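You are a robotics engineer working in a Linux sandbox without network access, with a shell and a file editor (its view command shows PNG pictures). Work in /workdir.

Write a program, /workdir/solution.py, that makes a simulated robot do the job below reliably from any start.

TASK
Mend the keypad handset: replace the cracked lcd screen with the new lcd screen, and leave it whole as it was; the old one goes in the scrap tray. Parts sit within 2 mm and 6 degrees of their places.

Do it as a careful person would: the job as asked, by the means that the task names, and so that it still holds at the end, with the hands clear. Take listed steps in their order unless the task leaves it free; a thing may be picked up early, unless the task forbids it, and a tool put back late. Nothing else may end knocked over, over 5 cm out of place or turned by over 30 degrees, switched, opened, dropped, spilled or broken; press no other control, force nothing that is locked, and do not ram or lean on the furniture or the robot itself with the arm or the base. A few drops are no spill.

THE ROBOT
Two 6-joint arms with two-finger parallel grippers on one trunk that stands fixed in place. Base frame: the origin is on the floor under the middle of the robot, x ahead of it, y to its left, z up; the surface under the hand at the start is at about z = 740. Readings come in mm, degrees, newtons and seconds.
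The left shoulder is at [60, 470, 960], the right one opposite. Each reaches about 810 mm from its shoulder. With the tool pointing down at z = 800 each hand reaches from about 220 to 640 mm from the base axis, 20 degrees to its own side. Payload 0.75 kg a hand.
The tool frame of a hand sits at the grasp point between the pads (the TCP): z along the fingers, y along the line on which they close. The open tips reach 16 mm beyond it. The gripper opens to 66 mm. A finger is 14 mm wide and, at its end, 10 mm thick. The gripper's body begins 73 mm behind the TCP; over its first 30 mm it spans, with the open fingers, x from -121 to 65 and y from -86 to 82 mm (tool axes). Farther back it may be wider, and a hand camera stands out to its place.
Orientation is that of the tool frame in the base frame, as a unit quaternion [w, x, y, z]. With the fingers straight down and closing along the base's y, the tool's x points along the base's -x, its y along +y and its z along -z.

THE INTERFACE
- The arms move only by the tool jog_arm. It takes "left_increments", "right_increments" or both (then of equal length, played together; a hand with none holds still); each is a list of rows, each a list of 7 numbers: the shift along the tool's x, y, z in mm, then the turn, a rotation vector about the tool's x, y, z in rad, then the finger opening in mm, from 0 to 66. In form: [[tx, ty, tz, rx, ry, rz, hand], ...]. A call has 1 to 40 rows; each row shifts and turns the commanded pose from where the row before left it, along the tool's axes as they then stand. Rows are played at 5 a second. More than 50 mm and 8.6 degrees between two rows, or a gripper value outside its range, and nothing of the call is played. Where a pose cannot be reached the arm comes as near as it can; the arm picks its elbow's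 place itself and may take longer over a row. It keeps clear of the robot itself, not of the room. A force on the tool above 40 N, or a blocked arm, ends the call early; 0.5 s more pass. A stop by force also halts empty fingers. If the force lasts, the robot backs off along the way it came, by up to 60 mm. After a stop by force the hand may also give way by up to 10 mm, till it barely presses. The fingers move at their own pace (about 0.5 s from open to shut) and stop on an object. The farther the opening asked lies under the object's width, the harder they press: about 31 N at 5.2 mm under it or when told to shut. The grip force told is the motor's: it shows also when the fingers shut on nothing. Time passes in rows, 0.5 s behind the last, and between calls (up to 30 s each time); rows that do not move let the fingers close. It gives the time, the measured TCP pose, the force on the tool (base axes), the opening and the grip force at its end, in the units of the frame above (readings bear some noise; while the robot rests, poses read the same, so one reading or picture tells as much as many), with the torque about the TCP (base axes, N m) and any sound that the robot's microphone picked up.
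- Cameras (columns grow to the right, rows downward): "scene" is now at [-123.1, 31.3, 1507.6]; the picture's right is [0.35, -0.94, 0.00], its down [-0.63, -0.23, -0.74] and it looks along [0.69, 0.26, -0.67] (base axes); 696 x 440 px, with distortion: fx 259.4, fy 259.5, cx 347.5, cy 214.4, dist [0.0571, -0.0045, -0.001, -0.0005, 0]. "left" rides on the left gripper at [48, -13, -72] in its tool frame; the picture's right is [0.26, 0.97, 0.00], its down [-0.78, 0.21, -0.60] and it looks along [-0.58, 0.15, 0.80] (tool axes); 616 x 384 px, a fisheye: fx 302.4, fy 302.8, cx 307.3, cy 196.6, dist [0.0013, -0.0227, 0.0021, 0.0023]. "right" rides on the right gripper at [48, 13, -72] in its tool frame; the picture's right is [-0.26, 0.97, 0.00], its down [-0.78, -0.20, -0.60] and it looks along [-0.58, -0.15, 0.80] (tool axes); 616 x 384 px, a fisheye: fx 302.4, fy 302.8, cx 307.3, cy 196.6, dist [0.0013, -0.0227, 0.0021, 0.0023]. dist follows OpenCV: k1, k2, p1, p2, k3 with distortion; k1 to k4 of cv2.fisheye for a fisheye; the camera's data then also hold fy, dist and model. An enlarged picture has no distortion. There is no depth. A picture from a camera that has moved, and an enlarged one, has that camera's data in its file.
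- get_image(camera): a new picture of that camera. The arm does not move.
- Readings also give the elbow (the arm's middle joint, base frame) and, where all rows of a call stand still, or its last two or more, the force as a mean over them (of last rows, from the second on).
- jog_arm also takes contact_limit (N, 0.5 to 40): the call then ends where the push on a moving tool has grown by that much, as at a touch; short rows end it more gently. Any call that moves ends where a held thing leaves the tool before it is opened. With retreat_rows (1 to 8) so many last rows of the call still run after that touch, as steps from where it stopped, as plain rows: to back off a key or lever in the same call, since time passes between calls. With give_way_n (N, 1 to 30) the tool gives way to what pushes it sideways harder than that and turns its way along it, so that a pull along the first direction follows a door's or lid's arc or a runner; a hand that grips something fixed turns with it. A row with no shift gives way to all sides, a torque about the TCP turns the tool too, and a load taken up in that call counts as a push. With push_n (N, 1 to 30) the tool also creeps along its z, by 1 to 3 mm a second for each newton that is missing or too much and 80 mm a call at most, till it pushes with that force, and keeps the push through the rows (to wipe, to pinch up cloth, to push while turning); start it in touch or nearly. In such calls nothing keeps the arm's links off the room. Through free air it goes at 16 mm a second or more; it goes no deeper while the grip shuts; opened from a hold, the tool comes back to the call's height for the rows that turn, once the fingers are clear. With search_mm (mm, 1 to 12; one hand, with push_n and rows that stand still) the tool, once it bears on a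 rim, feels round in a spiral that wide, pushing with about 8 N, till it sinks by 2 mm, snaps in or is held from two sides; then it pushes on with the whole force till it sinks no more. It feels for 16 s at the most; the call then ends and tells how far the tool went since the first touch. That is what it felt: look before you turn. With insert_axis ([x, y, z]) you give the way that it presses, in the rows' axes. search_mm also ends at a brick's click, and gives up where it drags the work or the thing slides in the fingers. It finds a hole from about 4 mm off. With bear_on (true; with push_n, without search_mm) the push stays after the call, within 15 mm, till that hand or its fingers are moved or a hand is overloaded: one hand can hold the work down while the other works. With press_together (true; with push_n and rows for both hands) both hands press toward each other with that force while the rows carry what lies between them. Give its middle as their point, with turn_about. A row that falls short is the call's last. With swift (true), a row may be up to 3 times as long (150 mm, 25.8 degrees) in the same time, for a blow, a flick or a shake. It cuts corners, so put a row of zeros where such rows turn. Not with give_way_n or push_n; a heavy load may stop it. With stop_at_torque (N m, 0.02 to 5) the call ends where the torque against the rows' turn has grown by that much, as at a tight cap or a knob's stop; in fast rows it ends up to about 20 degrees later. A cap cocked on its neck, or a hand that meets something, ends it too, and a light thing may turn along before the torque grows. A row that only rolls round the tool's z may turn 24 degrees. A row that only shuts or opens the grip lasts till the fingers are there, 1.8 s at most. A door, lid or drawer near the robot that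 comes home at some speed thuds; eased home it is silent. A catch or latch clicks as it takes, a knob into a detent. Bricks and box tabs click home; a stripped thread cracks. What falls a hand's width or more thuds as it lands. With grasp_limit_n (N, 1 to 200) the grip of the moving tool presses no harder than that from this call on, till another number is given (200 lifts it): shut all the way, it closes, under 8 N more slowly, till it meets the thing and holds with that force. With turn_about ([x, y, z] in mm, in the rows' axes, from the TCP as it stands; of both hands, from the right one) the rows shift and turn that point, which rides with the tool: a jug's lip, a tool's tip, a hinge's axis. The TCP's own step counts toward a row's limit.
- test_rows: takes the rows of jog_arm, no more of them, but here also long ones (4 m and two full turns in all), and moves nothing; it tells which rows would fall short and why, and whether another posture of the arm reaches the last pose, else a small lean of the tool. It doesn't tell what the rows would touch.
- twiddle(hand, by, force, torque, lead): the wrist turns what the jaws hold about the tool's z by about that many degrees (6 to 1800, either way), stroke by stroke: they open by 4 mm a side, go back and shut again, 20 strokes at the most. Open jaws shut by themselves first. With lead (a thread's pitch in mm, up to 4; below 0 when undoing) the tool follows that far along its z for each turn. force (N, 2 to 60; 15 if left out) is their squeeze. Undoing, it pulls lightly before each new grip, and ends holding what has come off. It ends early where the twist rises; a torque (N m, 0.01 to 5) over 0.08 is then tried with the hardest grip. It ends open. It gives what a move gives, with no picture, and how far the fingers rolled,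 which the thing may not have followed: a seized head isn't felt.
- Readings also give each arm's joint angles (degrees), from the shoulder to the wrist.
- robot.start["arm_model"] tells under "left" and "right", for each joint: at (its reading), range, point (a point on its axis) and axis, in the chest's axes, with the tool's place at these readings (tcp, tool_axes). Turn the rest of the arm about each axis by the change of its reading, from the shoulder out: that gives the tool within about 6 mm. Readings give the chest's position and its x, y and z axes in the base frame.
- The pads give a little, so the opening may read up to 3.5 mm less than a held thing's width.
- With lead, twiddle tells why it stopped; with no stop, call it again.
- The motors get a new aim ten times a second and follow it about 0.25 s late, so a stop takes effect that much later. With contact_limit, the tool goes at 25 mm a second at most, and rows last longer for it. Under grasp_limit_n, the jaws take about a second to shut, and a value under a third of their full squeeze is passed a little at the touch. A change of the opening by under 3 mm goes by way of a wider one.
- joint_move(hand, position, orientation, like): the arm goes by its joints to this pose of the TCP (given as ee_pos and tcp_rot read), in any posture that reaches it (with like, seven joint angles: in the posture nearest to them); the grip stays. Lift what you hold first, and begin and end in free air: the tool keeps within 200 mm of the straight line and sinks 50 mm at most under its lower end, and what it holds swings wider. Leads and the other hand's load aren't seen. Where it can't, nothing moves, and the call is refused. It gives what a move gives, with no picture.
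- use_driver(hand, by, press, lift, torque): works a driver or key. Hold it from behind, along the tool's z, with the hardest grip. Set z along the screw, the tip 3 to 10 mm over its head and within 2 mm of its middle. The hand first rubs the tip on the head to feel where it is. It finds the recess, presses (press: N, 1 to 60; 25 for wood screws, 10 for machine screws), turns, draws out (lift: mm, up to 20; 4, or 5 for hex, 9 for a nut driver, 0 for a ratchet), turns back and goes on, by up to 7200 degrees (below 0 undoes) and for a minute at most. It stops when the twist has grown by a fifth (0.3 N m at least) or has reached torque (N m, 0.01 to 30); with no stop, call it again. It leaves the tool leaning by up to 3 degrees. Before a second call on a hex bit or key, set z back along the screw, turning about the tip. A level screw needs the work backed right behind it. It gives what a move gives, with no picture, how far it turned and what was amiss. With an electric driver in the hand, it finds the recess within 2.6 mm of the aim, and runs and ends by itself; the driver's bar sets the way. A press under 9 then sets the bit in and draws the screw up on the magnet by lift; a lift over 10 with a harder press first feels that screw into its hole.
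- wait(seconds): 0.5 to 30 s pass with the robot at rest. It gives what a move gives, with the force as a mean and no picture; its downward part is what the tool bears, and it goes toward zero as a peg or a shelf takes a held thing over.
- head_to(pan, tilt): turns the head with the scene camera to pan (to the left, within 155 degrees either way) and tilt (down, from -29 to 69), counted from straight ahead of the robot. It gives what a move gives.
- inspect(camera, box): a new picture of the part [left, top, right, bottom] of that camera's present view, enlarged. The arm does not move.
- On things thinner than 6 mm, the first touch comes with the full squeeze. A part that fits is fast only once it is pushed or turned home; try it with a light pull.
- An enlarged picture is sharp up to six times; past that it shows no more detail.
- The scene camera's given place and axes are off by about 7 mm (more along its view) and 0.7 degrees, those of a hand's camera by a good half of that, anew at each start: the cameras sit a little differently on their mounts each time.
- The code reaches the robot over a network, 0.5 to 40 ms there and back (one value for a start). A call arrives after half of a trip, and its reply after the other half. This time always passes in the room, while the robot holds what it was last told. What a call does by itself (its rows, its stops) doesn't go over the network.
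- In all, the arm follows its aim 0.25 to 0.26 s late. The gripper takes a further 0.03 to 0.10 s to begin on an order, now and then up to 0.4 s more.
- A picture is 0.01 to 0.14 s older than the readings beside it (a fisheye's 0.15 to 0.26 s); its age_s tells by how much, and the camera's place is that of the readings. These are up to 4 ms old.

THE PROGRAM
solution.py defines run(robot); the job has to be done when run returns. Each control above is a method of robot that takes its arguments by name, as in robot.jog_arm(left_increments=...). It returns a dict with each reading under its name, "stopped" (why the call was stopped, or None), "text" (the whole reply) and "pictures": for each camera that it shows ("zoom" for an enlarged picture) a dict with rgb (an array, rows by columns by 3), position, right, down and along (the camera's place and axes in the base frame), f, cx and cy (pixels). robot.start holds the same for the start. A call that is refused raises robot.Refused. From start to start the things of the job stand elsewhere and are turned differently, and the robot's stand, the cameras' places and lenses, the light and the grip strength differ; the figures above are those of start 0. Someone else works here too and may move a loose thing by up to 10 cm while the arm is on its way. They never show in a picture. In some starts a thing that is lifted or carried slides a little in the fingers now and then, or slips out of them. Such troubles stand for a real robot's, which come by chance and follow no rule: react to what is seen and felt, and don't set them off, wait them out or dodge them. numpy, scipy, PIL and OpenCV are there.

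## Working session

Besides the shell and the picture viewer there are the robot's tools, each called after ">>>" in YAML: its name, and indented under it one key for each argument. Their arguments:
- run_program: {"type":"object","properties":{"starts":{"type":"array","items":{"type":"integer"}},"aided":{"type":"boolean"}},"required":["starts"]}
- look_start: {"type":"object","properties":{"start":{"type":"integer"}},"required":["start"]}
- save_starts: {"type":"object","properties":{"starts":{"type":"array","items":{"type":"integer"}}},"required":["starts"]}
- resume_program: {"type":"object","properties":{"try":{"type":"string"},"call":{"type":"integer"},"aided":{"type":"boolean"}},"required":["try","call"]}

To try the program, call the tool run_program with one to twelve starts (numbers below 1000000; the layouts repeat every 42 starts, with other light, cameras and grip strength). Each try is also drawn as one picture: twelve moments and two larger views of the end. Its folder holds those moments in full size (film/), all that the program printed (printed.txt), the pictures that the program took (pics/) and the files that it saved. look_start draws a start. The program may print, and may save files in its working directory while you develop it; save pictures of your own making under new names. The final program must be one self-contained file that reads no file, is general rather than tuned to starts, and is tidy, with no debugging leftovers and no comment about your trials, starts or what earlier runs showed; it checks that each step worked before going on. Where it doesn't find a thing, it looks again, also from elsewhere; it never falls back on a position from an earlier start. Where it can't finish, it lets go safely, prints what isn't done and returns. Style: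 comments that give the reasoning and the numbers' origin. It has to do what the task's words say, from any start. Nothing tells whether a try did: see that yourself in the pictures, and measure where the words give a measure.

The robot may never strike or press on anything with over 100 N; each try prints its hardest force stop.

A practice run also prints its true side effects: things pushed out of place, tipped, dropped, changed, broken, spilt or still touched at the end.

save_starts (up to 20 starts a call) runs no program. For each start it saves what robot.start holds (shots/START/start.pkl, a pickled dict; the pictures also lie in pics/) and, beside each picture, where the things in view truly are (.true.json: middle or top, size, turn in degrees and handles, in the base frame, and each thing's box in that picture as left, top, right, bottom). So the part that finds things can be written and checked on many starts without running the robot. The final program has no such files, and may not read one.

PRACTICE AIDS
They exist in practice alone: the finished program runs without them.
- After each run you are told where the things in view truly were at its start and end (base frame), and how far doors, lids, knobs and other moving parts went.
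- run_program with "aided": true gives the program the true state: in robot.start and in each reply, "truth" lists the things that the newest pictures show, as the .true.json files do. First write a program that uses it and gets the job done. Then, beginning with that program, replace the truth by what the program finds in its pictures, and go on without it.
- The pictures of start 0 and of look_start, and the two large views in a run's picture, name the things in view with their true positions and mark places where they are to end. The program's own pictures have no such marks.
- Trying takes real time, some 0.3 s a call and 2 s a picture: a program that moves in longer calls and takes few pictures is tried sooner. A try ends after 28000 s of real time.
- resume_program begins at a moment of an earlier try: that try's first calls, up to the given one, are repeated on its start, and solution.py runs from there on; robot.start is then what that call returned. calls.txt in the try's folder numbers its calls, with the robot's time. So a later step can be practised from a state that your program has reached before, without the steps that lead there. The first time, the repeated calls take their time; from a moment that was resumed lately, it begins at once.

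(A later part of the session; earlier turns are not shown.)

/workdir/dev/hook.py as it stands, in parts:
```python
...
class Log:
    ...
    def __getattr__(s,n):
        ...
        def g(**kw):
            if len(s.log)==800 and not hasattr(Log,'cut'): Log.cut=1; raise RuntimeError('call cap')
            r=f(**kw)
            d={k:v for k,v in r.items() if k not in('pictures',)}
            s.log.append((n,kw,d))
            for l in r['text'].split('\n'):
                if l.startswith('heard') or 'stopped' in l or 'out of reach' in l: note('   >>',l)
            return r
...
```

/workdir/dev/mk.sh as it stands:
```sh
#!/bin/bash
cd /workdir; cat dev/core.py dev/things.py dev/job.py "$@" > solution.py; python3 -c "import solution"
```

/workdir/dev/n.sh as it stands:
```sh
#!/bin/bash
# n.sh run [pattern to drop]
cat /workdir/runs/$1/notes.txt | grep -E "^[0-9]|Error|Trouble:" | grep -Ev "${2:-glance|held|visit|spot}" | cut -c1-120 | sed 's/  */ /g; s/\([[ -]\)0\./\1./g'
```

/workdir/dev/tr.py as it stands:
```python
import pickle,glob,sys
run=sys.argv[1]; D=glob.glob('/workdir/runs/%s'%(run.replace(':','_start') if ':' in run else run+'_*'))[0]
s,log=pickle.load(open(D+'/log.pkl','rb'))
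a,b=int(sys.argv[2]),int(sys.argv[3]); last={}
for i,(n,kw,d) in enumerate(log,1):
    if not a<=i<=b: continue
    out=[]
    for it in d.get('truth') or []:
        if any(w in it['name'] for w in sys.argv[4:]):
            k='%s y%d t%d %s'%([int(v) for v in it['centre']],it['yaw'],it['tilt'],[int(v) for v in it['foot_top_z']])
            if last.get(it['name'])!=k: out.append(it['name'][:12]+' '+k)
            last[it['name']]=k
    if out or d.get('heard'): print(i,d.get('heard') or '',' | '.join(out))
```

>>> run_program:
  starts: [214,226,213,216,220]
  aided: true

```text
start 214: the program ran to its end; ended at 534 s after 291 calls; force stops 0; side effects: none; picture: runs/054_start214/film.png
truly, at the start (base frame, mm): new lcd screen middle [346.0, -142.0, 755.0], turned -118.0 degrees; keypad phone middle [365.0, 0.0, 767.0], turned -90.0 degrees; keypad middle [337.0, 0.0, 774.0], turned -90.0 degrees; screen bezel middle [389.0, 0.0, 773.0], turned -90.0 degrees; phone front middle [365.0, 0.0, 772.0], turned -90.0 degrees; cracked lcd screen middle [389.0, 0.0, 772.0], turned -90.0 degrees; scrap top [390.0, 197.0, 744.0], turned -117.0 degrees; scrap tray middle [390.0, 197.0, 751.0], turned -117.0 degrees; spare screen board middle [372.0, -187.0, 750.0], turned -118.0 degrees; phone holder middle [365.0, 0.0, 753.0], turned -90.0 degrees; keypad phone leaflet middle [701.0, 13.0, 873.0], turned -108.0 degrees; folded blue t-shirt middle [405.0, 596.0, 769.0], turned -89.0 degrees; folded blue t-shirt middle [411.0, 588.0, 749.0], turned -91.0 degrees; replacement screen middle [305.0, -483.0, 754.0], turned -90.0 degrees
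truly, at the end (base frame, mm): new lcd screen middle [389.0, 0.0, 772.0], turned -90.0 degrees; keypad phone middle [365.0, 0.0, 767.0], turned -90.0 degrees; keypad middle [337.0, 0.0, 774.0], turned -90.0 degrees; screen bezel middle [389.0, 0.0, 773.0], turned -90.0 degrees; phone front middle [365.0, 0.0, 772.0], turned -90.0 degrees; cracked lcd screen middle [388.0, 200.0, 746.0], turned -131.0 degrees; scrap top [390.0, 197.0, 744.0], turned -117.0 degrees; replacement screen middle [305.0, -483.0, 754.0], turned -90.0 degrees; scrap tray middle [390.0, 197.0, 751.0], turned -117.0 degrees; spare screen board middle [372.0, -188.0, 750.0], turned -118.0 degrees; pressure plate middle [465.0, -483.0, 757.0], turned -90.0 degrees; purple phone middle [305.0, -575.0, 757.0], turned -90.0 degrees; phone board middle [385.0, -575.0, 746.0], turned -90.0 degrees; folded blue t-shirt middle [405.0, 596.0, 769.0], turned -89.0 degrees; folded blue t-shirt middle [411.0, 588.0, 749.0], turned -91.0 degrees; foam pad middle [465.0, -575.0, 755.0], turned -90.0 degrees
Trying again, because the right arm was stopped: stopped in row 8 (right hand): the held thing left the tool; the commanded pose is now the measured one.
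Trying again, because the fingers do not get down beside the bezel.
Done: the new screen is in, bezel and front are latched, and the cracked screen lies in the tray.
calls 291 downs 3 stirs 3 lands 17 ['75 right arm was stopped: stopped in row 8 (right hand): the held thin', '97 fingers do not get down beside the bezel'] injected 0

start 226: the program ran to its end; ended at 906 s after 523 calls; force stops 0; side effects: none; picture: runs/054_start226/film.png
truly, at the start (base frame, mm): new lcd screen middle [320.0, -89.0, 755.0], turned -106.0 degrees; keypad middle [387.0, 50.0, 774.0], turned -90.0 degrees; phone front middle [415.0, 50.0, 772.0], turned -90.0 degrees; cracked lcd screen middle [439.0, 50.0, 772.0], turned -90.0 degrees; scrap top [375.0, 229.0, 744.0], turned -85.0 degrees; spare screen board middle [354.0, -128.0, 750.0], turned -106.0 degrees; scrap tray middle [375.0, 229.0, 751.0], turned -85.0 degrees; phone holder middle [415.0, 50.0, 753.0], turned -90.0 degrees; replacement screen middle [355.0, -433.0, 754.0], turned -90.0 degrees
truly, at the end (base frame, mm): new lcd screen middle [438.0, 49.0, 772.0], turned -90.0 degrees; keypad phone middle [414.0, 49.0, 767.0], turned -89.0 degrees; keypad middle [386.0, 48.0, 774.0], turned -89.0 degrees; screen bezel middle [438.0, 49.0, 773.0], turned -89.0 degrees; phone front middle [414.0, 49.0, 772.0], turned -90.0 degrees; cracked lcd screen middle [376.0, 228.0, 746.0], turned -126.0 degrees; scrap top [375.0, 229.0, 744.0], turned -85.0 degrees; replacement screen middle [355.0, -433.0, 754.0], turned -90.0 degrees; scrap tray middle [375.0, 229.0, 751.0], turned -85.0 degrees; purple phone middle [355.0, -525.0, 757.0], turned -90.0 degrees; spare screen board middle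 [354.0, -128.0, 750.0], turned -106.0 degrees; pressure plate middle [515.0, -433.0, 757.0], turned -90.0 degrees; phone board middle [435.0, -525.0, 746.0], turned -90.0 degrees; foam pad middle [515.0, -525.0, 755.0], turned -90.0 degrees; bed pad middle [355.0, -617.0, 755.0], turned -90.0 degrees; phone holder middle [414.0, 49.0, 753.0], turned -89.0 degrees
Trying again, because the right arm was stopped: out of reach.
Trying again, because the right arm was stopped: out of reach.
Trying again, because the right arm was stopped: out of reach.
Trying again, because the right arm was stopped: out of reach.
Trying again, because the bezel has come loose under the front.
Trying again, because the bezel has come loose under the front.
Done: the new screen is in, bezel and front are latched, and the cracked screen lies in the tray.
calls 523 downs 8 stirs 5 lands 41 ['271 right arm was stopped: out of reach', '277 right arm was stopped: out of reach', '283 right arm was stopped: out of reach', '289 right arm was stopped: out of reach', '334 bezel has come loose under the front'] injected 0

start 213: the program ran to its end; ended at 417 s after 247 calls; force stops 0; side effects: none; picture: runs/054_start213/film.png
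truly, at the start (base frame, mm): new lcd screen middle [408.0, -206.0, 755.0], turned -91.0 degrees; keypad phone middle [465.0, -100.0, 767.0], turned -90.0 degrees; keypad middle [437.0, -100.0, 774.0], turned -90.0 degrees; phone front middle [465.0, -100.0, 772.0], turned -90.0 degrees; cracked lcd screen middle [489.0, -100.0, 772.0], turned -90.0 degrees; scrap top [402.0, 105.0, 744.0], turned -87.0 degrees; scrap tray middle [402.0, 105.0, 751.0], turned -87.0 degrees; phone holder middle [465.0, -100.0, 753.0], turned -90.0 degrees; spare screen board middle [451.0, -235.0, 750.0], turned -91.0 degrees; replacement screen middle [405.0, -583.0, 754.0], turned -90.0 degrees; pressure plate middle [565.0, -583.0, 757.0], turned -90.0 degrees
truly, at the end (base frame, mm): new lcd screen middle [489.0, -100.0, 772.0], turned -90.0 degrees; keypad phone middle [465.0, -100.0, 767.0], turned -90.0 degrees; keypad middle [437.0, -100.0, 774.0], turned -90.0 degrees; screen bezel middle [489.0, -100.0, 773.0], turned -90.0 degrees; phone front middle [465.0, -100.0, 772.0], turned -90.0 degrees; cracked lcd screen middle [414.0, 107.0, 746.0], turned -33.0 degrees; scrap top [409.0, 106.0, 744.0], turned -88.0 degrees; spare screen board middle [451.0, -235.0, 750.0], turned -91.0 degrees; folded blue t-shirt middle [505.0, 496.0, 769.0], turned -89.0 degrees; folded blue t-shirt middle [511.0, 488.0, 749.0], turned -91.0 degrees; scrap tray middle [409.0, 106.0, 751.0], turned -88.0 degrees; replacement screen middle [405.0, -583.0, 754.0], turned -90.0 degrees; phone holder middle [465.0, -100.0, 753.0], turned -90.0 degrees; purple phone middle [405.0, -675.0, 757.0], turned -90.0 degrees; pressure plate middle [565.0, -583.0, 757.0], turned -90.0 degrees
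Trying again, because the bezel is not fast in its seat.
Done: the new screen is in, bezel and front are latched, and the cracked screen lies in the tray.
calls 247 downs 3 stirs 2 lands 18 ['190 bezel is not fast in its seat'] injected 0

start 216: the program ran to its end; ended at 456 s after 263 calls; force stops 0; side effects: none; picture: runs/054_start216/film.png
truly, at the start (base frame, mm): new lcd screen middle [321.0, -147.0, 755.0], turned -76.0 degrees; keypad middle [337.0, 0.0, 774.0], turned -90.0 degrees; phone front middle [365.0, 0.0, 772.0], turned -90.0 degrees; cracked lcd screen middle [389.0, 0.0, 772.0], turned -90.0 degrees; scrap top [323.0, 161.0, 744.0], turned -68.0 degrees; scrap tray middle [323.0, 161.0, 751.0], turned -68.0 degrees; spare screen board middle [371.0, -163.0, 750.0], turned -76.0 degrees; phone holder middle [365.0, 0.0, 753.0], turned -90.0 degrees; keypad phone leaflet middle [635.0, -46.0, 873.0], turned -86.0 degrees
truly, at the end (base frame, mm): new lcd screen middle [389.0, 0.0, 772.0], turned -90.0 degrees; keypad phone middle [365.0, 0.0, 767.0], turned -90.0 degrees; keypad middle [337.0, 0.0, 774.0], turned -90.0 degrees; screen bezel middle [389.0, 0.0, 773.0], turned -90.0 degrees; phone front middle [365.0, 0.0, 772.0], turned -90.0 degrees; cracked lcd screen middle [323.0, 161.0, 746.0], turned -140.0 degrees; scrap top [323.0, 161.0, 744.0], turned -68.0 degrees; scrap tray middle [323.0, 161.0, 751.0], turned -68.0 degrees; replacement screen middle [305.0, -483.0, 754.0], turned -90.0 degrees; spare screen board middle [371.0, -163.0, 750.0], turned -76.0 degrees; pressure plate middle [465.0, -483.0, 757.0], turned -90.0 degrees; purple phone middle [305.0, -575.0, 757.0], turned -90.0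 degrees; phone board middle [385.0, -575.0, 746.0], turned -90.0 degrees; folded blue t-shirt middle [405.0, 596.0, 769.0], turned -89.0 degrees; folded blue t-shirt middle [411.0, 588.0, 749.0], turned -91.0 degrees; foam pad middle [465.0, -575.0, 755.0], turned -90.0 degrees
Trying again, because the bezel is not fast in its seat.
Done: the new screen is in, bezel and front are latched, and the cracked screen lies in the tray.
calls 263 downs 3 stirs 3 lands 18 ['192 bezel is not fast in its seat'] injected 0

start 220: the program ran to its end; ended at 497 s after 255 calls; force stops 0; side effects: none; picture: runs/054_start220/film.png
truly, at the start (base frame, mm): new lcd screen middle [333.0, -230.0, 755.0], turned -108.0 degrees; keypad middle [337.0, -100.0, 774.0], turned -90.0 degrees; phone front middle [365.0, -100.0, 772.0], turned -90.0 degrees; cracked lcd screen middle [389.0, -100.0, 772.0], turned -90.0 degrees; scrap top [382.0, 98.0, 744.0], turned -75.0 degrees; spare screen board middle [366.0, -270.0, 750.0], turned -108.0 degrees; scrap tray middle [382.0, 98.0, 751.0], turned -75.0 degrees; phone holder middle [365.0, -100.0, 753.0], turned -90.0 degrees
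truly, at the end (base frame, mm): new lcd screen middle [389.0, -100.0, 772.0], turned -90.0 degrees; keypad phone middle [365.0, -100.0, 767.0], turned -90.0 degrees; keypad middle [337.0, -100.0, 774.0], turned -90.0 degrees; screen bezel middle [389.0, -100.0, 773.0], turned -90.0 degrees; phone front middle [365.0, -100.0, 772.0], turned -90.0 degrees; cracked lcd screen middle [378.0, 95.0, 746.0], turned -29.0 degrees; scrap top [382.0, 98.0, 744.0], turned -75.0 degrees; spare screen board middle [366.0, -270.0, 750.0], turned -108.0 degrees; folded blue t-shirt middle [405.0, 496.0, 769.0], turned -89.0 degrees; folded blue t-shirt middle [411.0, 488.0, 749.0], turned -91.0 degrees; phone holder middle [365.0, -100.0, 753.0], turned -90.0 degrees; replacement screen middle [305.0, -583.0, 754.0], turned -90.0 degrees; scrap tray middle [382.0, 98.0, 751.0], turned -75.0 degrees; pressure plate middle [465.0, -583.0, 757.0], turned -90.0 degrees; purple phone middle [305.0, -675.0, 757.0], turned -90.0 degrees; phone board middle [385.0, -675.0, 746.0], turned -90.0 degrees
Trying again, because the bezel is not fast in its seat.
Done: the new screen is in, bezel and front are latched, and the cracked screen lies in the tray.
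calls 255 downs 3 stirs 3 lands 15 ['188 bezel is not fast in its seat'] injected 0
```

```bash
cd /workdir; for r in 054_start213:191 054_start216:193 054_start220:189 051_start186:155 050_start177:222 050_start175:203; do n=${r#*:}; echo == $r; dev/n.sh ${r%:*} "glance|held|land|site" | awk -v n=$n '$1>=n-16 && $1<=n+3' | grep -v chose; done; python3 dev/tr.py 054:213 90 140 "scrap tray" cracked | tail -12
```

```text
== 054_start213:191
175 at [-1.26 1.22 3.53 -.12 -.28 -.20] 1.0 r-.1
176 nudged
178 at [-.14 -.26 1.70 -.26 -.47 .02] .9 r0.1
179 stirred
181 at [.42 .35 .17 -.31 -.75 .03] .8 r0.0
184 nudged
186 at [-.29 -.37 .22 -.30 -.40 .01] .9 r0.2
190 k53 lying bezel 67/67+16 [23.44 -.12 .09 -.02 .08 .10]
190 TROUBLE the bezel is not fast in its seat
190 ===== seat bezel
== 054_start216:193
177 at [.14 -.48 2.61 -.09 -.39 -.11] .5 r-.6
178 stirred
180 at [.42 -.21 1.67 -.03 -.56 -.09] .5 r-.4
181 stirred
183 at [.37 .03 .52 -.33 -.76 -.14] .5 r-.5
186 nudged
188 at [-.00 -.17 .38 -.36 -.66 -.36] .5 r-.2
192 k51 lying bezel 62/67+14 [22.82 .15 .46 -.21 .27 -.58]
192 TROUBLE the bezel is not fast in its seat
192 ===== seat bezel
== 054_start220:189
173 down [-.01 -.33 -.48 -.09 -.10 -.04]
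174 at [.01 -.24 2.08 -.09 -.01 -.09] 1.3 r-1.1
175 >> heard: snap
175 stirred
176 >> heard: pop
177 at [-.17 -.38 -.14 -.22 .01 -.05] 1.2 r-1.2
178 nudged
180 at [.37 .37 -.18 .08 -.14 -.03] 1.2 r-1.3
182 nudged
184 at [-.19 -.37 -.28 -.20 .05 -.06] 1.2 r-1.2
188 k51 lying bezel 62/67+25 [23.63 -.19 -.04 -.03 -.07 -.07]
188 TROUBLE the bezel is not fast in its seat
188 ===== seat bezel
== 051_start186:155
139 at [-.42 -.08 2.71 .14 -.22 -.42] .9 r-1.0
140 stirred
142 at [.14 .28 .57 .21 -.32 -.33] .8 r-1.2
143 >> heard: snap
143 nudged
144 >> heard: pop
145 at [.26 .15 .20 .08 -.51 -.24] .8 r-1.1
148 nudged
150 at [-.06 -.19 .26 -.05 -.44 -.16] .8 r-1.0
154 k42 lying bezel 67/67+22 [23.69 -.09 1.47 -.01 .04 -.24]
154 TROUBLE the bezel is not fast in its seat
154 ===== seat bezel
== 050_start177:222
206 at [.54 .43 .92 -.15 .34 -.09] 1.4 r1.0
210 nudged
212 at [.32 .47 -.11 -.21 .42 -.29] 1.4 r0.8
215 nudged
217 at [.49 .26 -.26 .13 .07 -.05] 1.5 r1.0
221 k55 lying bezel 67/67+14 [24.06 .31 .05 -.05 .12 -.15]
221 TROUBLE the bezel is not fast in its seat
221 ===== seat bezel
== 050_start175:203
188 down [-.94 -.14 1.36 -.04 -.24 .20]
189 at [-.92 -.05 4.48 -.02 -.20 .17] 1.9 r0.8
190 nudged
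192 at [.98 .73 3.41 .27 -.80 .60] 2.0 r0.9
193 nudged
195 at [.49 .35 1.89 -.04 -.74 .55] 1.9 r0.8
196 >> heard: snap
196 stirred
198 at [-.10 .51 .60 -.29 -1.08 .88] 1.8 r0.8
199 >> heard: pop
202 k54 lying bezel 67/67+14 [23.02 -.16 1.28 .12 .08 -.42]
202 TROUBLE the bezel is not fast in its seat
202 ===== seat bezel
90  cracked lcd  [489, -100, 772] y-90 t0 [770, 774] | scrap tray [402, 105, 751] y-87 t0 [740, 762]
92  cracked lcd  [492, -98, 785] y-90 t1 [783, 787]
93  cracked lcd  [489, -100, 793] y-90 t0 [791, 795]
94  cracked lcd  [487, -101, 801] y-90 t1 [799, 803]
95  cracked lcd  [402, 102, 806] y-31 t18 [797, 815]
97  cracked lcd  [407, 103, 772] y-32 t20 [763, 782]
98  cracked lcd  [407, 106, 764] y-32 t20 [754, 774]
99  cracked lcd  [410, 107, 754] y-32 t21 [744, 764] | scrap tray [404, 108, 751] y-87 t0 [740, 762]
100  cracked lcd  [414, 107, 746] y-33 t0 [744, 748] | scrap tray [409, 106, 751] y-88 t0 [740, 762]
```

```bash
cd /workdir; cp dev/job.py dev/old/job_l.py; sed -i 's/len(s.log)==800/len(s.log)==1000/' dev/hook.py; dev/mk.sh dev/hook.py dev/drop.py
```

```text
(no output)
```

>>> run_program:
  starts: [141,142,143,144,145]
  aided: true

```text
start 141: the program ran to its end; ended at 668 s after 354 calls; force stops 0; side effects: none; picture: runs/055_start141/film.png
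truly, at the start (base frame, mm): new lcd screen middle [311.0, -229.0, 755.0], turned -92.0 degrees; keypad phone middle [365.0, -50.0, 767.0], turned -90.0 degrees; keypad middle [337.0, -50.0, 774.0], turned -90.0 degrees; screen bezel middle [389.0, -50.0, 773.0], turned -90.0 degrees; phone front middle [365.0, -50.0, 772.0], turned -90.0 degrees; cracked lcd screen middle [389.0, -50.0, 772.0], turned -90.0 degrees; scrap top [356.0, 127.0, 744.0], turned -119.0 degrees; spare screen board middle [355.0, -259.0, 750.0], turned -92.0 degrees; scrap tray middle [356.0, 127.0, 751.0], turned -119.0 degrees; phone holder middle [365.0, -50.0, 753.0], turned -90.0 degrees; pressure plate middle [465.0, -533.0, 757.0], turned -90.0 degrees; replacement screen middle [305.0, -533.0, 754.0], turned -90.0 degrees; keypad phone leaflet middle [729.0, -103.0, 873.0], turned -101.0 degrees; foam pad middle [465.0, -625.0, 755.0], turned -90.0 degrees; phone board middle [385.0, -625.0, 746.0], turned -90.0 degrees; purple phone middle [305.0, -625.0, 757.0], turned -90.0 degrees
truly, at the end (base frame, mm): new lcd screen middle [389.0, -50.0, 772.0], turned -90.0 degrees; keypad phone middle [365.0, -50.0, 767.0], turned -90.0 degrees; keypad middle [337.0, -50.0, 774.0], turned -90.0 degrees; screen bezel middle [389.0, -50.0, 773.0], turned -90.0 degrees; phone front middle [365.0, -50.0, 772.0], turned -90.0 degrees; cracked lcd screen middle [353.0, 124.0, 746.0], turned -22.0 degrees; scrap top [356.0, 127.0, 744.0], turned -119.0 degrees; spare screen board middle [355.0, -259.0, 750.0], turned -92.0 degrees; folded blue t-shirt middle [405.0, 546.0, 769.0], turned -89.0 degrees; replacement screen middle [305.0, -533.0, 754.0], turned -90.0 degrees; scrap tray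 middle [356.0, 127.0, 751.0], turned -119.0 degrees; folded blue t-shirt middle [411.0, 538.0, 749.0], turned -91.0 degrees; pressure plate middle [465.0, -533.0, 757.0], turned -90.0 degrees; phone holder middle [365.0, -50.0, 753.0], turned -90.0 degrees; purple phone middle [305.0, -625.0, 757.0], turned -90.0 degrees; phone board middle [385.0, -625.0, 746.0], turned -90.0 degrees
Trying again, because drop (injected).
Trying again, because drop (injected).
Trying again, because drop (injected).
Trying again, because drop (injected).
Trying again, because drop (injected).
Trying again, because drop (injected).
Done: the new screen is in, bezel and front are latched, and the cracked screen lies in the tray.
calls 354 downs 3 stirs 2 lands 20 [] injected 6

start 142: the program ran to its end; ended at 615 s after 355 calls; force stops 0; side effects: none; picture: runs/055_start142/film.png
truly, at the start (base frame, mm): new lcd screen middle [320.0, -89.0, 755.0], turned -106.0 degrees; keypad middle [387.0, 50.0, 774.0], turned -90.0 degrees; phone front middle [415.0, 50.0, 772.0], turned -90.0 degrees; cracked lcd screen middle [439.0, 50.0, 772.0], turned -90.0 degrees; scrap top [375.0, 229.0, 744.0], turned -85.0 degrees; scrap tray middle [375.0, 229.0, 751.0], turned -85.0 degrees; phone holder middle [415.0, 50.0, 753.0], turned -90.0 degrees; spare screen board middle [354.0, -128.0, 750.0], turned -106.0 degrees; keypad phone leaflet middle [703.0, 55.0, 873.0], turned -99.0 degrees
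truly, at the end (base frame, mm): new lcd screen middle [439.0, 50.0, 772.0], turned -90.0 degrees; keypad phone middle [415.0, 50.0, 767.0], turned -90.0 degrees; keypad middle [387.0, 50.0, 774.0], turned -90.0 degrees; screen bezel middle [439.0, 50.0, 773.0], turned -90.0 degrees; phone front middle [415.0, 50.0, 772.0], turned -90.0 degrees; cracked lcd screen middle [374.0, 230.0, 746.0], turned -125.0 degrees; scrap top [375.0, 229.0, 744.0], turned -85.0 degrees; replacement screen middle [355.0, -433.0, 754.0], turned -90.0 degrees; scrap tray middle [375.0, 229.0, 751.0], turned -85.0 degrees; purple phone middle [355.0, -525.0, 757.0], turned -90.0 degrees; spare screen board middle [354.0, -128.0, 750.0], turned -106.0 degrees; pressure plate middle [515.0, -433.0, 757.0], turned -90.0 degrees; phone board middle [435.0, -525.0, 746.0], turned -90.0 degrees; foam pad middle [515.0, -525.0, 755.0], turned -90.0 degrees; bed pad middle [355.0, -617.0, 755.0], turned -90.0 degrees; phone holder middle [415.0, 50.0, 753.0], turned -90.0 degrees
Trying again, because drop (injected).
Trying again, because drop (injected).
Trying again, because drop (injected).
Trying again, because drop (injected).
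Trying again, because drop (injected).
Done: the new screen is in, bezel and front are latched, and the cracked screen lies in the tray.
calls 355 downs 4 stirs 5 lands 19 [] injected 5

start 143: the program ran to its end; ended at 792 s after 423 calls; force stops 0; side effects: none; picture: runs/055_start143/film.png
truly, at the start (base frame, mm): new lcd screen middle [439.0, -264.0, 755.0], turned -115.0 degrees; keypad middle [487.0, -150.0, 774.0], turned -90.0 degrees; phone front middle [515.0, -150.0, 772.0], turned -90.0 degrees; cracked lcd screen middle [539.0, -150.0, 772.0], turned -90.0 degrees; scrap top [478.0, 20.0, 744.0], turned -77.0 degrees; scrap tray middle [478.0, 20.0, 751.0], turned -77.0 degrees; phone holder middle [515.0, -150.0, 753.0], turned -90.0 degrees; spare screen board middle [467.0, -308.0, 750.0], turned -115.0 degrees
truly, at the end (base frame, mm): new lcd screen middle [539.0, -150.0, 772.0], turned -90.0 degrees; keypad phone middle [515.0, -150.0, 767.0], turned -90.0 degrees; keypad middle [487.0, -150.0, 774.0], turned -90.0 degrees; screen bezel middle [539.0, -150.0, 773.0], turned -90.0 degrees; phone front middle [515.0, -150.0, 772.0], turned -90.0 degrees; cracked lcd screen middle [475.0, 20.0, 746.0], turned -40.0 degrees; scrap top [478.0, 20.0, 744.0], turned -77.0 degrees; spare screen board middle [467.0, -309.0, 750.0], turned -115.0 degrees; folded blue t-shirt middle [555.0, 446.0, 769.0], turned -89.0 degrees; folded blue t-shirt middle [561.0, 438.0, 749.0], turned -91.0 degrees; phone holder middle [515.0, -150.0, 753.0], turned -90.0 degrees; replacement screen middle [455.0, -633.0, 754.0], turned -90.0 degrees; scrap tray middle [478.0, 20.0, 751.0], turned -77.0 degrees
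Trying again, because drop (injected).
Trying again, because drop (injected).
Trying again, because drop (injected).
Trying again, because drop (injected).
Trying again, because the fingers did not get hold of the front.
Done: the new screen is in, bezel and front are latched, and the cracked screen lies in the tray.
calls 423 downs 4 stirs 5 lands 30 ['321 fingers did not get hold of the front'] injected 4

start 144: the program ran to its end; ended at 2423 s after 743 calls; force stops 0; side effects: none; picture: runs/055_start144/film.png
truly, at the start (base frame, mm): new lcd screen middle [354.0, -256.0, 755.0], turned -94.0 degrees; keypad phone middle [415.0, -150.0, 767.0], turned -90.0 degrees; keypad middle [387.0, -150.0, 774.0], turned -90.0 degrees; screen bezel middle [439.0, -150.0, 773.0], turned -90.0 degrees; phone front middle [415.0, -150.0, 772.0], turned -90.0 degrees; cracked lcd screen middle [439.0, -150.0, 772.0], turned -90.0 degrees; scrap top [382.0, 11.0, 744.0], turned -125.0 degrees; scrap tray middle [382.0, 11.0, 751.0], turned -125.0 degrees; phone holder middle [415.0, -150.0, 753.0], turned -90.0 degrees; spare screen board middle [396.0, -287.0, 750.0], turned -94.0 degrees; replacement screen middle [355.0, -633.0, 754.0], turned -90.0 degrees; pressure plate middle [515.0, -633.0, 757.0], turned -90.0 degrees; keypad phone leaflet middle [682.0, -212.0, 873.0], turned -74.0 degrees; phone board middle [435.0, -725.0, 746.0], turned -90.0 degrees; purple phone middle [355.0, -725.0, 757.0], turned -90.0 degrees; foam pad middle [515.0, -725.0, 755.0], turned -90.0 degrees
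truly, at the end (base frame, mm): new lcd screen middle [383.0, -243.0, 763.0], turned -155.0 degrees; keypad phone middle [415.0, -150.0, 767.0], turned -90.0 degrees; keypad middle [387.0, -150.0, 774.0], turned -90.0 degrees; screen bezel middle [456.0, -228.0, 756.0], turned -95.0 degrees; phone front middle [486.0, -218.0, 747.0], turned -91.0 degrees; cracked lcd screen middle [439.0, -150.0, 772.0], turned -90.0 degrees; scrap top [382.0, 11.0, 744.0], turned -125.0 degrees; spare screen board middle [423.0, -289.0, 750.0], turned -96.0 degrees; folded blue t-shirt middle [455.0, 446.0, 769.0], turned -89.0 degrees; folded blue t-shirt middle [461.0, 438.0, 749.0], turned -91.0 degrees; phone holder middle [415.0, -150.0, 753.0], turned -90.0 degrees; replacement screen middle [355.0, -633.0, 754.0], turned -90.0 degrees; scrap tray middle [382.0, 11.0, 751.0], turned -125.0 degrees; keypad phone leaflet middle [684.0, -211.0, 873.0], turned -74.0 degrees; pressure plate middle [515.0, -633.0, 757.0], turned -90.0 degrees
Trying again, because drop (injected).
Trying again, because the right hand came down on something.
Trying again, because the right hand came down on something.
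Trying again, because the right hand came down on something.
Trying again, because the right hand came down on something.
Trying again, because the right hand came down on something.
Trying again, because the right hand came down on something.
Trying again, because the right hand came down on something.
Trying again, because the right hand came down on something.
Trying again, because the right hand came down on something.
Trying again, because drop (injected).
Trying again, because the bezel was not found.
Trying again, because the bezel was not found.
Trying again, because the bezel was not found.
Trying again, because the bezel was not found.
Trying again, because the bezel was not found.
Trying again, because the bezel was not found.
Trying again, because the bezel was not found.
Trying again, because the bezel was not found.
Trying again, because the bezel was not found.
Trying again, because the bezel was not found.
Trying again, because the bezel was not found.
Trying again, because the bezel was not found.
Trying again, because the bezel was not found.
Stopped, because the bezel was not found.
Not done: park the bezel.
Not done: scrap the cracked screen.
Not done: seat the new screen.
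Not done: seat the bezel.
Not done: seat the front.
calls 743 downs 0 stirs 0 lands 11 ['46 right hand came down on something', '77 right hand came down on something', '108 right hand came down on something', '143 right hand came down on something', '174 right hand came down on something'] injected 2

start 145: the program ran to its end; ended at 553 s after 297 calls; force stops 0; side effects: none; picture: runs/055_start145/film.png
truly, at the start (base frame, mm): new lcd screen middle [351.0, -235.0, 755.0], turned -118.0 degrees; keypad middle [387.0, -100.0, 774.0], turned -90.0 degrees; phone front middle [415.0, -100.0, 772.0], turned -90.0 degrees; cracked lcd screen middle [439.0, -100.0, 772.0], turned -90.0 degrees; scrap top [396.0, 41.0, 744.0], turned -118.0 degrees; spare screen board middle [376.0, -281.0, 750.0], turned -118.0 degrees; phone holder middle [415.0, -100.0, 753.0], turned -90.0 degrees; scrap tray middle [396.0, 41.0, 751.0], turned -118.0 degrees; keypad phone leaflet middle [711.0, -136.0, 873.0], turned -95.0 degrees; replacement screen middle [355.0, -583.0, 754.0], turned -90.0 degrees
truly, at the end (base frame, mm): new lcd screen middle [439.0, -100.0, 772.0], turned -90.0 degrees; keypad phone middle [415.0, -100.0, 767.0], turned -90.0 degrees; keypad middle [387.0, -100.0, 774.0], turned -90.0 degrees; screen bezel middle [439.0, -100.0, 773.0], turned -90.0 degrees; phone front middle [415.0, -100.0, 772.0], turned -90.0 degrees; cracked lcd screen middle [397.0, 40.0, 746.0], turned -31.0 degrees; scrap top [396.0, 41.0, 744.0], turned -118.0 degrees; spare screen board middle [376.0, -281.0, 750.0], turned -118.0 degrees; folded blue t-shirt middle [455.0, 496.0, 769.0], turned -89.0 degrees; folded blue t-shirt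 middle [461.0, 488.0, 749.0], turned -91.0 degrees; replacement screen middle [355.0, -583.0, 754.0], turned -90.0 degrees; phone holder middle [415.0, -100.0, 753.0], turned -90.0 degrees; scrap tray middle [396.0, 41.0, 751.0], turned -118.0 degrees; pressure plate middle [515.0, -583.0, 757.0], turned -90.0 degrees; purple phone middle [355.0, -675.0, 757.0], turned -90.0 degrees; phone board middle [435.0, -675.0, 746.0], turned -90.0 degrees
Trying again, because drop (injected).
Trying again, because drop (injected).
Trying again, because drop (injected).
Trying again, because drop (injected).
Done: the new screen is in, bezel and front are latched, and the cracked screen lies in the tray.
calls 297 downs 3 stirs 2 lands 20 [] injected 4
```

```bash
cd /workdir; dev/n.sh 055_start144 "glance|held|land|spot" | awk '$1>=30 && $1<=145'; python3 dev/tr.py 055:144 30 145 front spare "new lcd" | cut -c1-170
```

```text
31 DROP front
32 TROUBLE drop (injected)
32 ===== park front
42 k10 found front 58/64+18 [-16.39 -74.57 -16.18 -13.80 5.04 -2.01]
42 chose right (0, 0) 4 [8.70 .00] True 269
44 k11 lying front 51/52+16 [-12.09 -74.02 -19.79 -15.09 3.76 -1.81]
44 chose right (0, 0) 4 [8.70 .00] True 297
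46 TROUBLE the right hand came down on something
46 ===== park front
54 chose right (0, 0) 4 [8.70 .00] True 367
56 k13 lying front 52/52+15 [-11.97 -73.64 -19.60 -14.96 3.71 -1.74]
56 chose right (0, 0) 4 [8.70 .00] True 367
56 drag [50.00 .00 .00]
61 >> stopped in row 14 (right hand): the force on the tool changed by as much as was asked; the commanded pose now
73 k16 found front 89/102+23 [-4.67 -69.16 -23.00 -11.09 1.00 -4.11]
73 chose right (0, 0) 4 [8.70 .00] True 297
75 k17 lying front 53/55+16 [-5.20 -70.05 -23.80 -10.02 .11 -3.10]
75 chose right (0, 0) 4 [8.70 .00] True 297
77 TROUBLE the right hand came down on something
77 ===== park front
85 chose right (0, 0) 4 [8.70 .00] True 367
87 k19 lying front 51/55+15 [-5.60 -69.59 -23.60 -10.16 .14 -3.06]
87 chose right (0, 0) 4 [8.70 .00] True 367
87 drag [48.30 -12.94 .00]
104 k22 found front 55/68+13 [-.36 -73.04 -25.97 -8.14 -1.29 -2.62]
104 chose right (0, 0) 0 [9.40 .00] True 273
106 k23 lying front 51/55+16 [2.39 -70.35 -24.21 -9.45 .09 -2.14]
106 chose right (0, 0) 4 [8.70 .00] True 297
108 TROUBLE the right hand came down on something
108 ===== park front
120 chose right (0, 0) 4 [8.70 .00] True 367
122 k26 lying front 48/52+15 [2.15 -69.38 -23.76 -9.28 .19 -2.00]
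122 chose right (0, 0) 4 [8.70 .00] True 367
122 drag [48.30 -12.94 .00]
127 >> stopped in row 15 (right hand): the force on the tool changed by as much as was asked; the commanded pose no
139 k29 found front 67/81+21 [8.31 -71.77 -21.45 -8.07 3.45 -2.90]
139 chose right (0, 0) 2 [8.40 .00] True 252
141 k30 lying front 42/46+12 [7.03 -71.24 -24.81 -9.81 .41 -1.31]
141 chose right (0, 0) 4 [8.70 .00] True 297
143 TROUBLE the right hand came down on something
143 ===== park front
30  new lcd scre [354, -256, 755] y-94 t0 [753, 757] | phone front [415, -150, 795] y-90 t0 [790, 799] | spare screen [396, -287, 750] y-94 t0 [740, 760]
31  phone front [404, -224, 753] y-92 t15 [739, 767]
60  new lcd scre [355, -244, 763] y102 t90 [745, 781] | phone front [406, -221, 749] y-95 t1 [744, 754] | spare screen [397, -288, 750] y-93 t0 [740, 760]
61  new lcd scre [356, -244, 763] y61 t90 [745, 781] | phone front [411, -220, 749] y-93 t10 [740, 757] | spare screen [398, -288, 750] y-93 t0 [740, 760]
62  new lcd scre [356, -244, 763] y-152 t90 [745, 781]
91  new lcd scre [356, -244, 763] y82 t90 [745, 781] | phone front [412, -220, 748] y-93 t10 [740, 757]
92  new lcd scre [359, -244, 763] y62 t90 [745, 781] | phone front [418, -219, 748] y-92 t9 [740, 757] | spare screen [401, -288, 750] y-93 t0 [740, 760]
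93  new lcd scre [359, -244, 763] y-152 t90 [745, 781] | phone front [419, -219, 748] y-92 t10 [740, 757]
126  new lcd scre [359, -244, 763] y78 t90 [745, 781] | phone front [420, -219, 748] y-92 t9 [740, 756]
127  new lcd scre [361, -244, 763] y70 t90 [745, 781] | phone front [423, -218, 748] y-91 t9 [740, 757] | spare screen [403, -288, 750] y-93 t0 [740, 760]
128  new lcd scre [361, -244, 763] y-152 t90 [745, 781]
```

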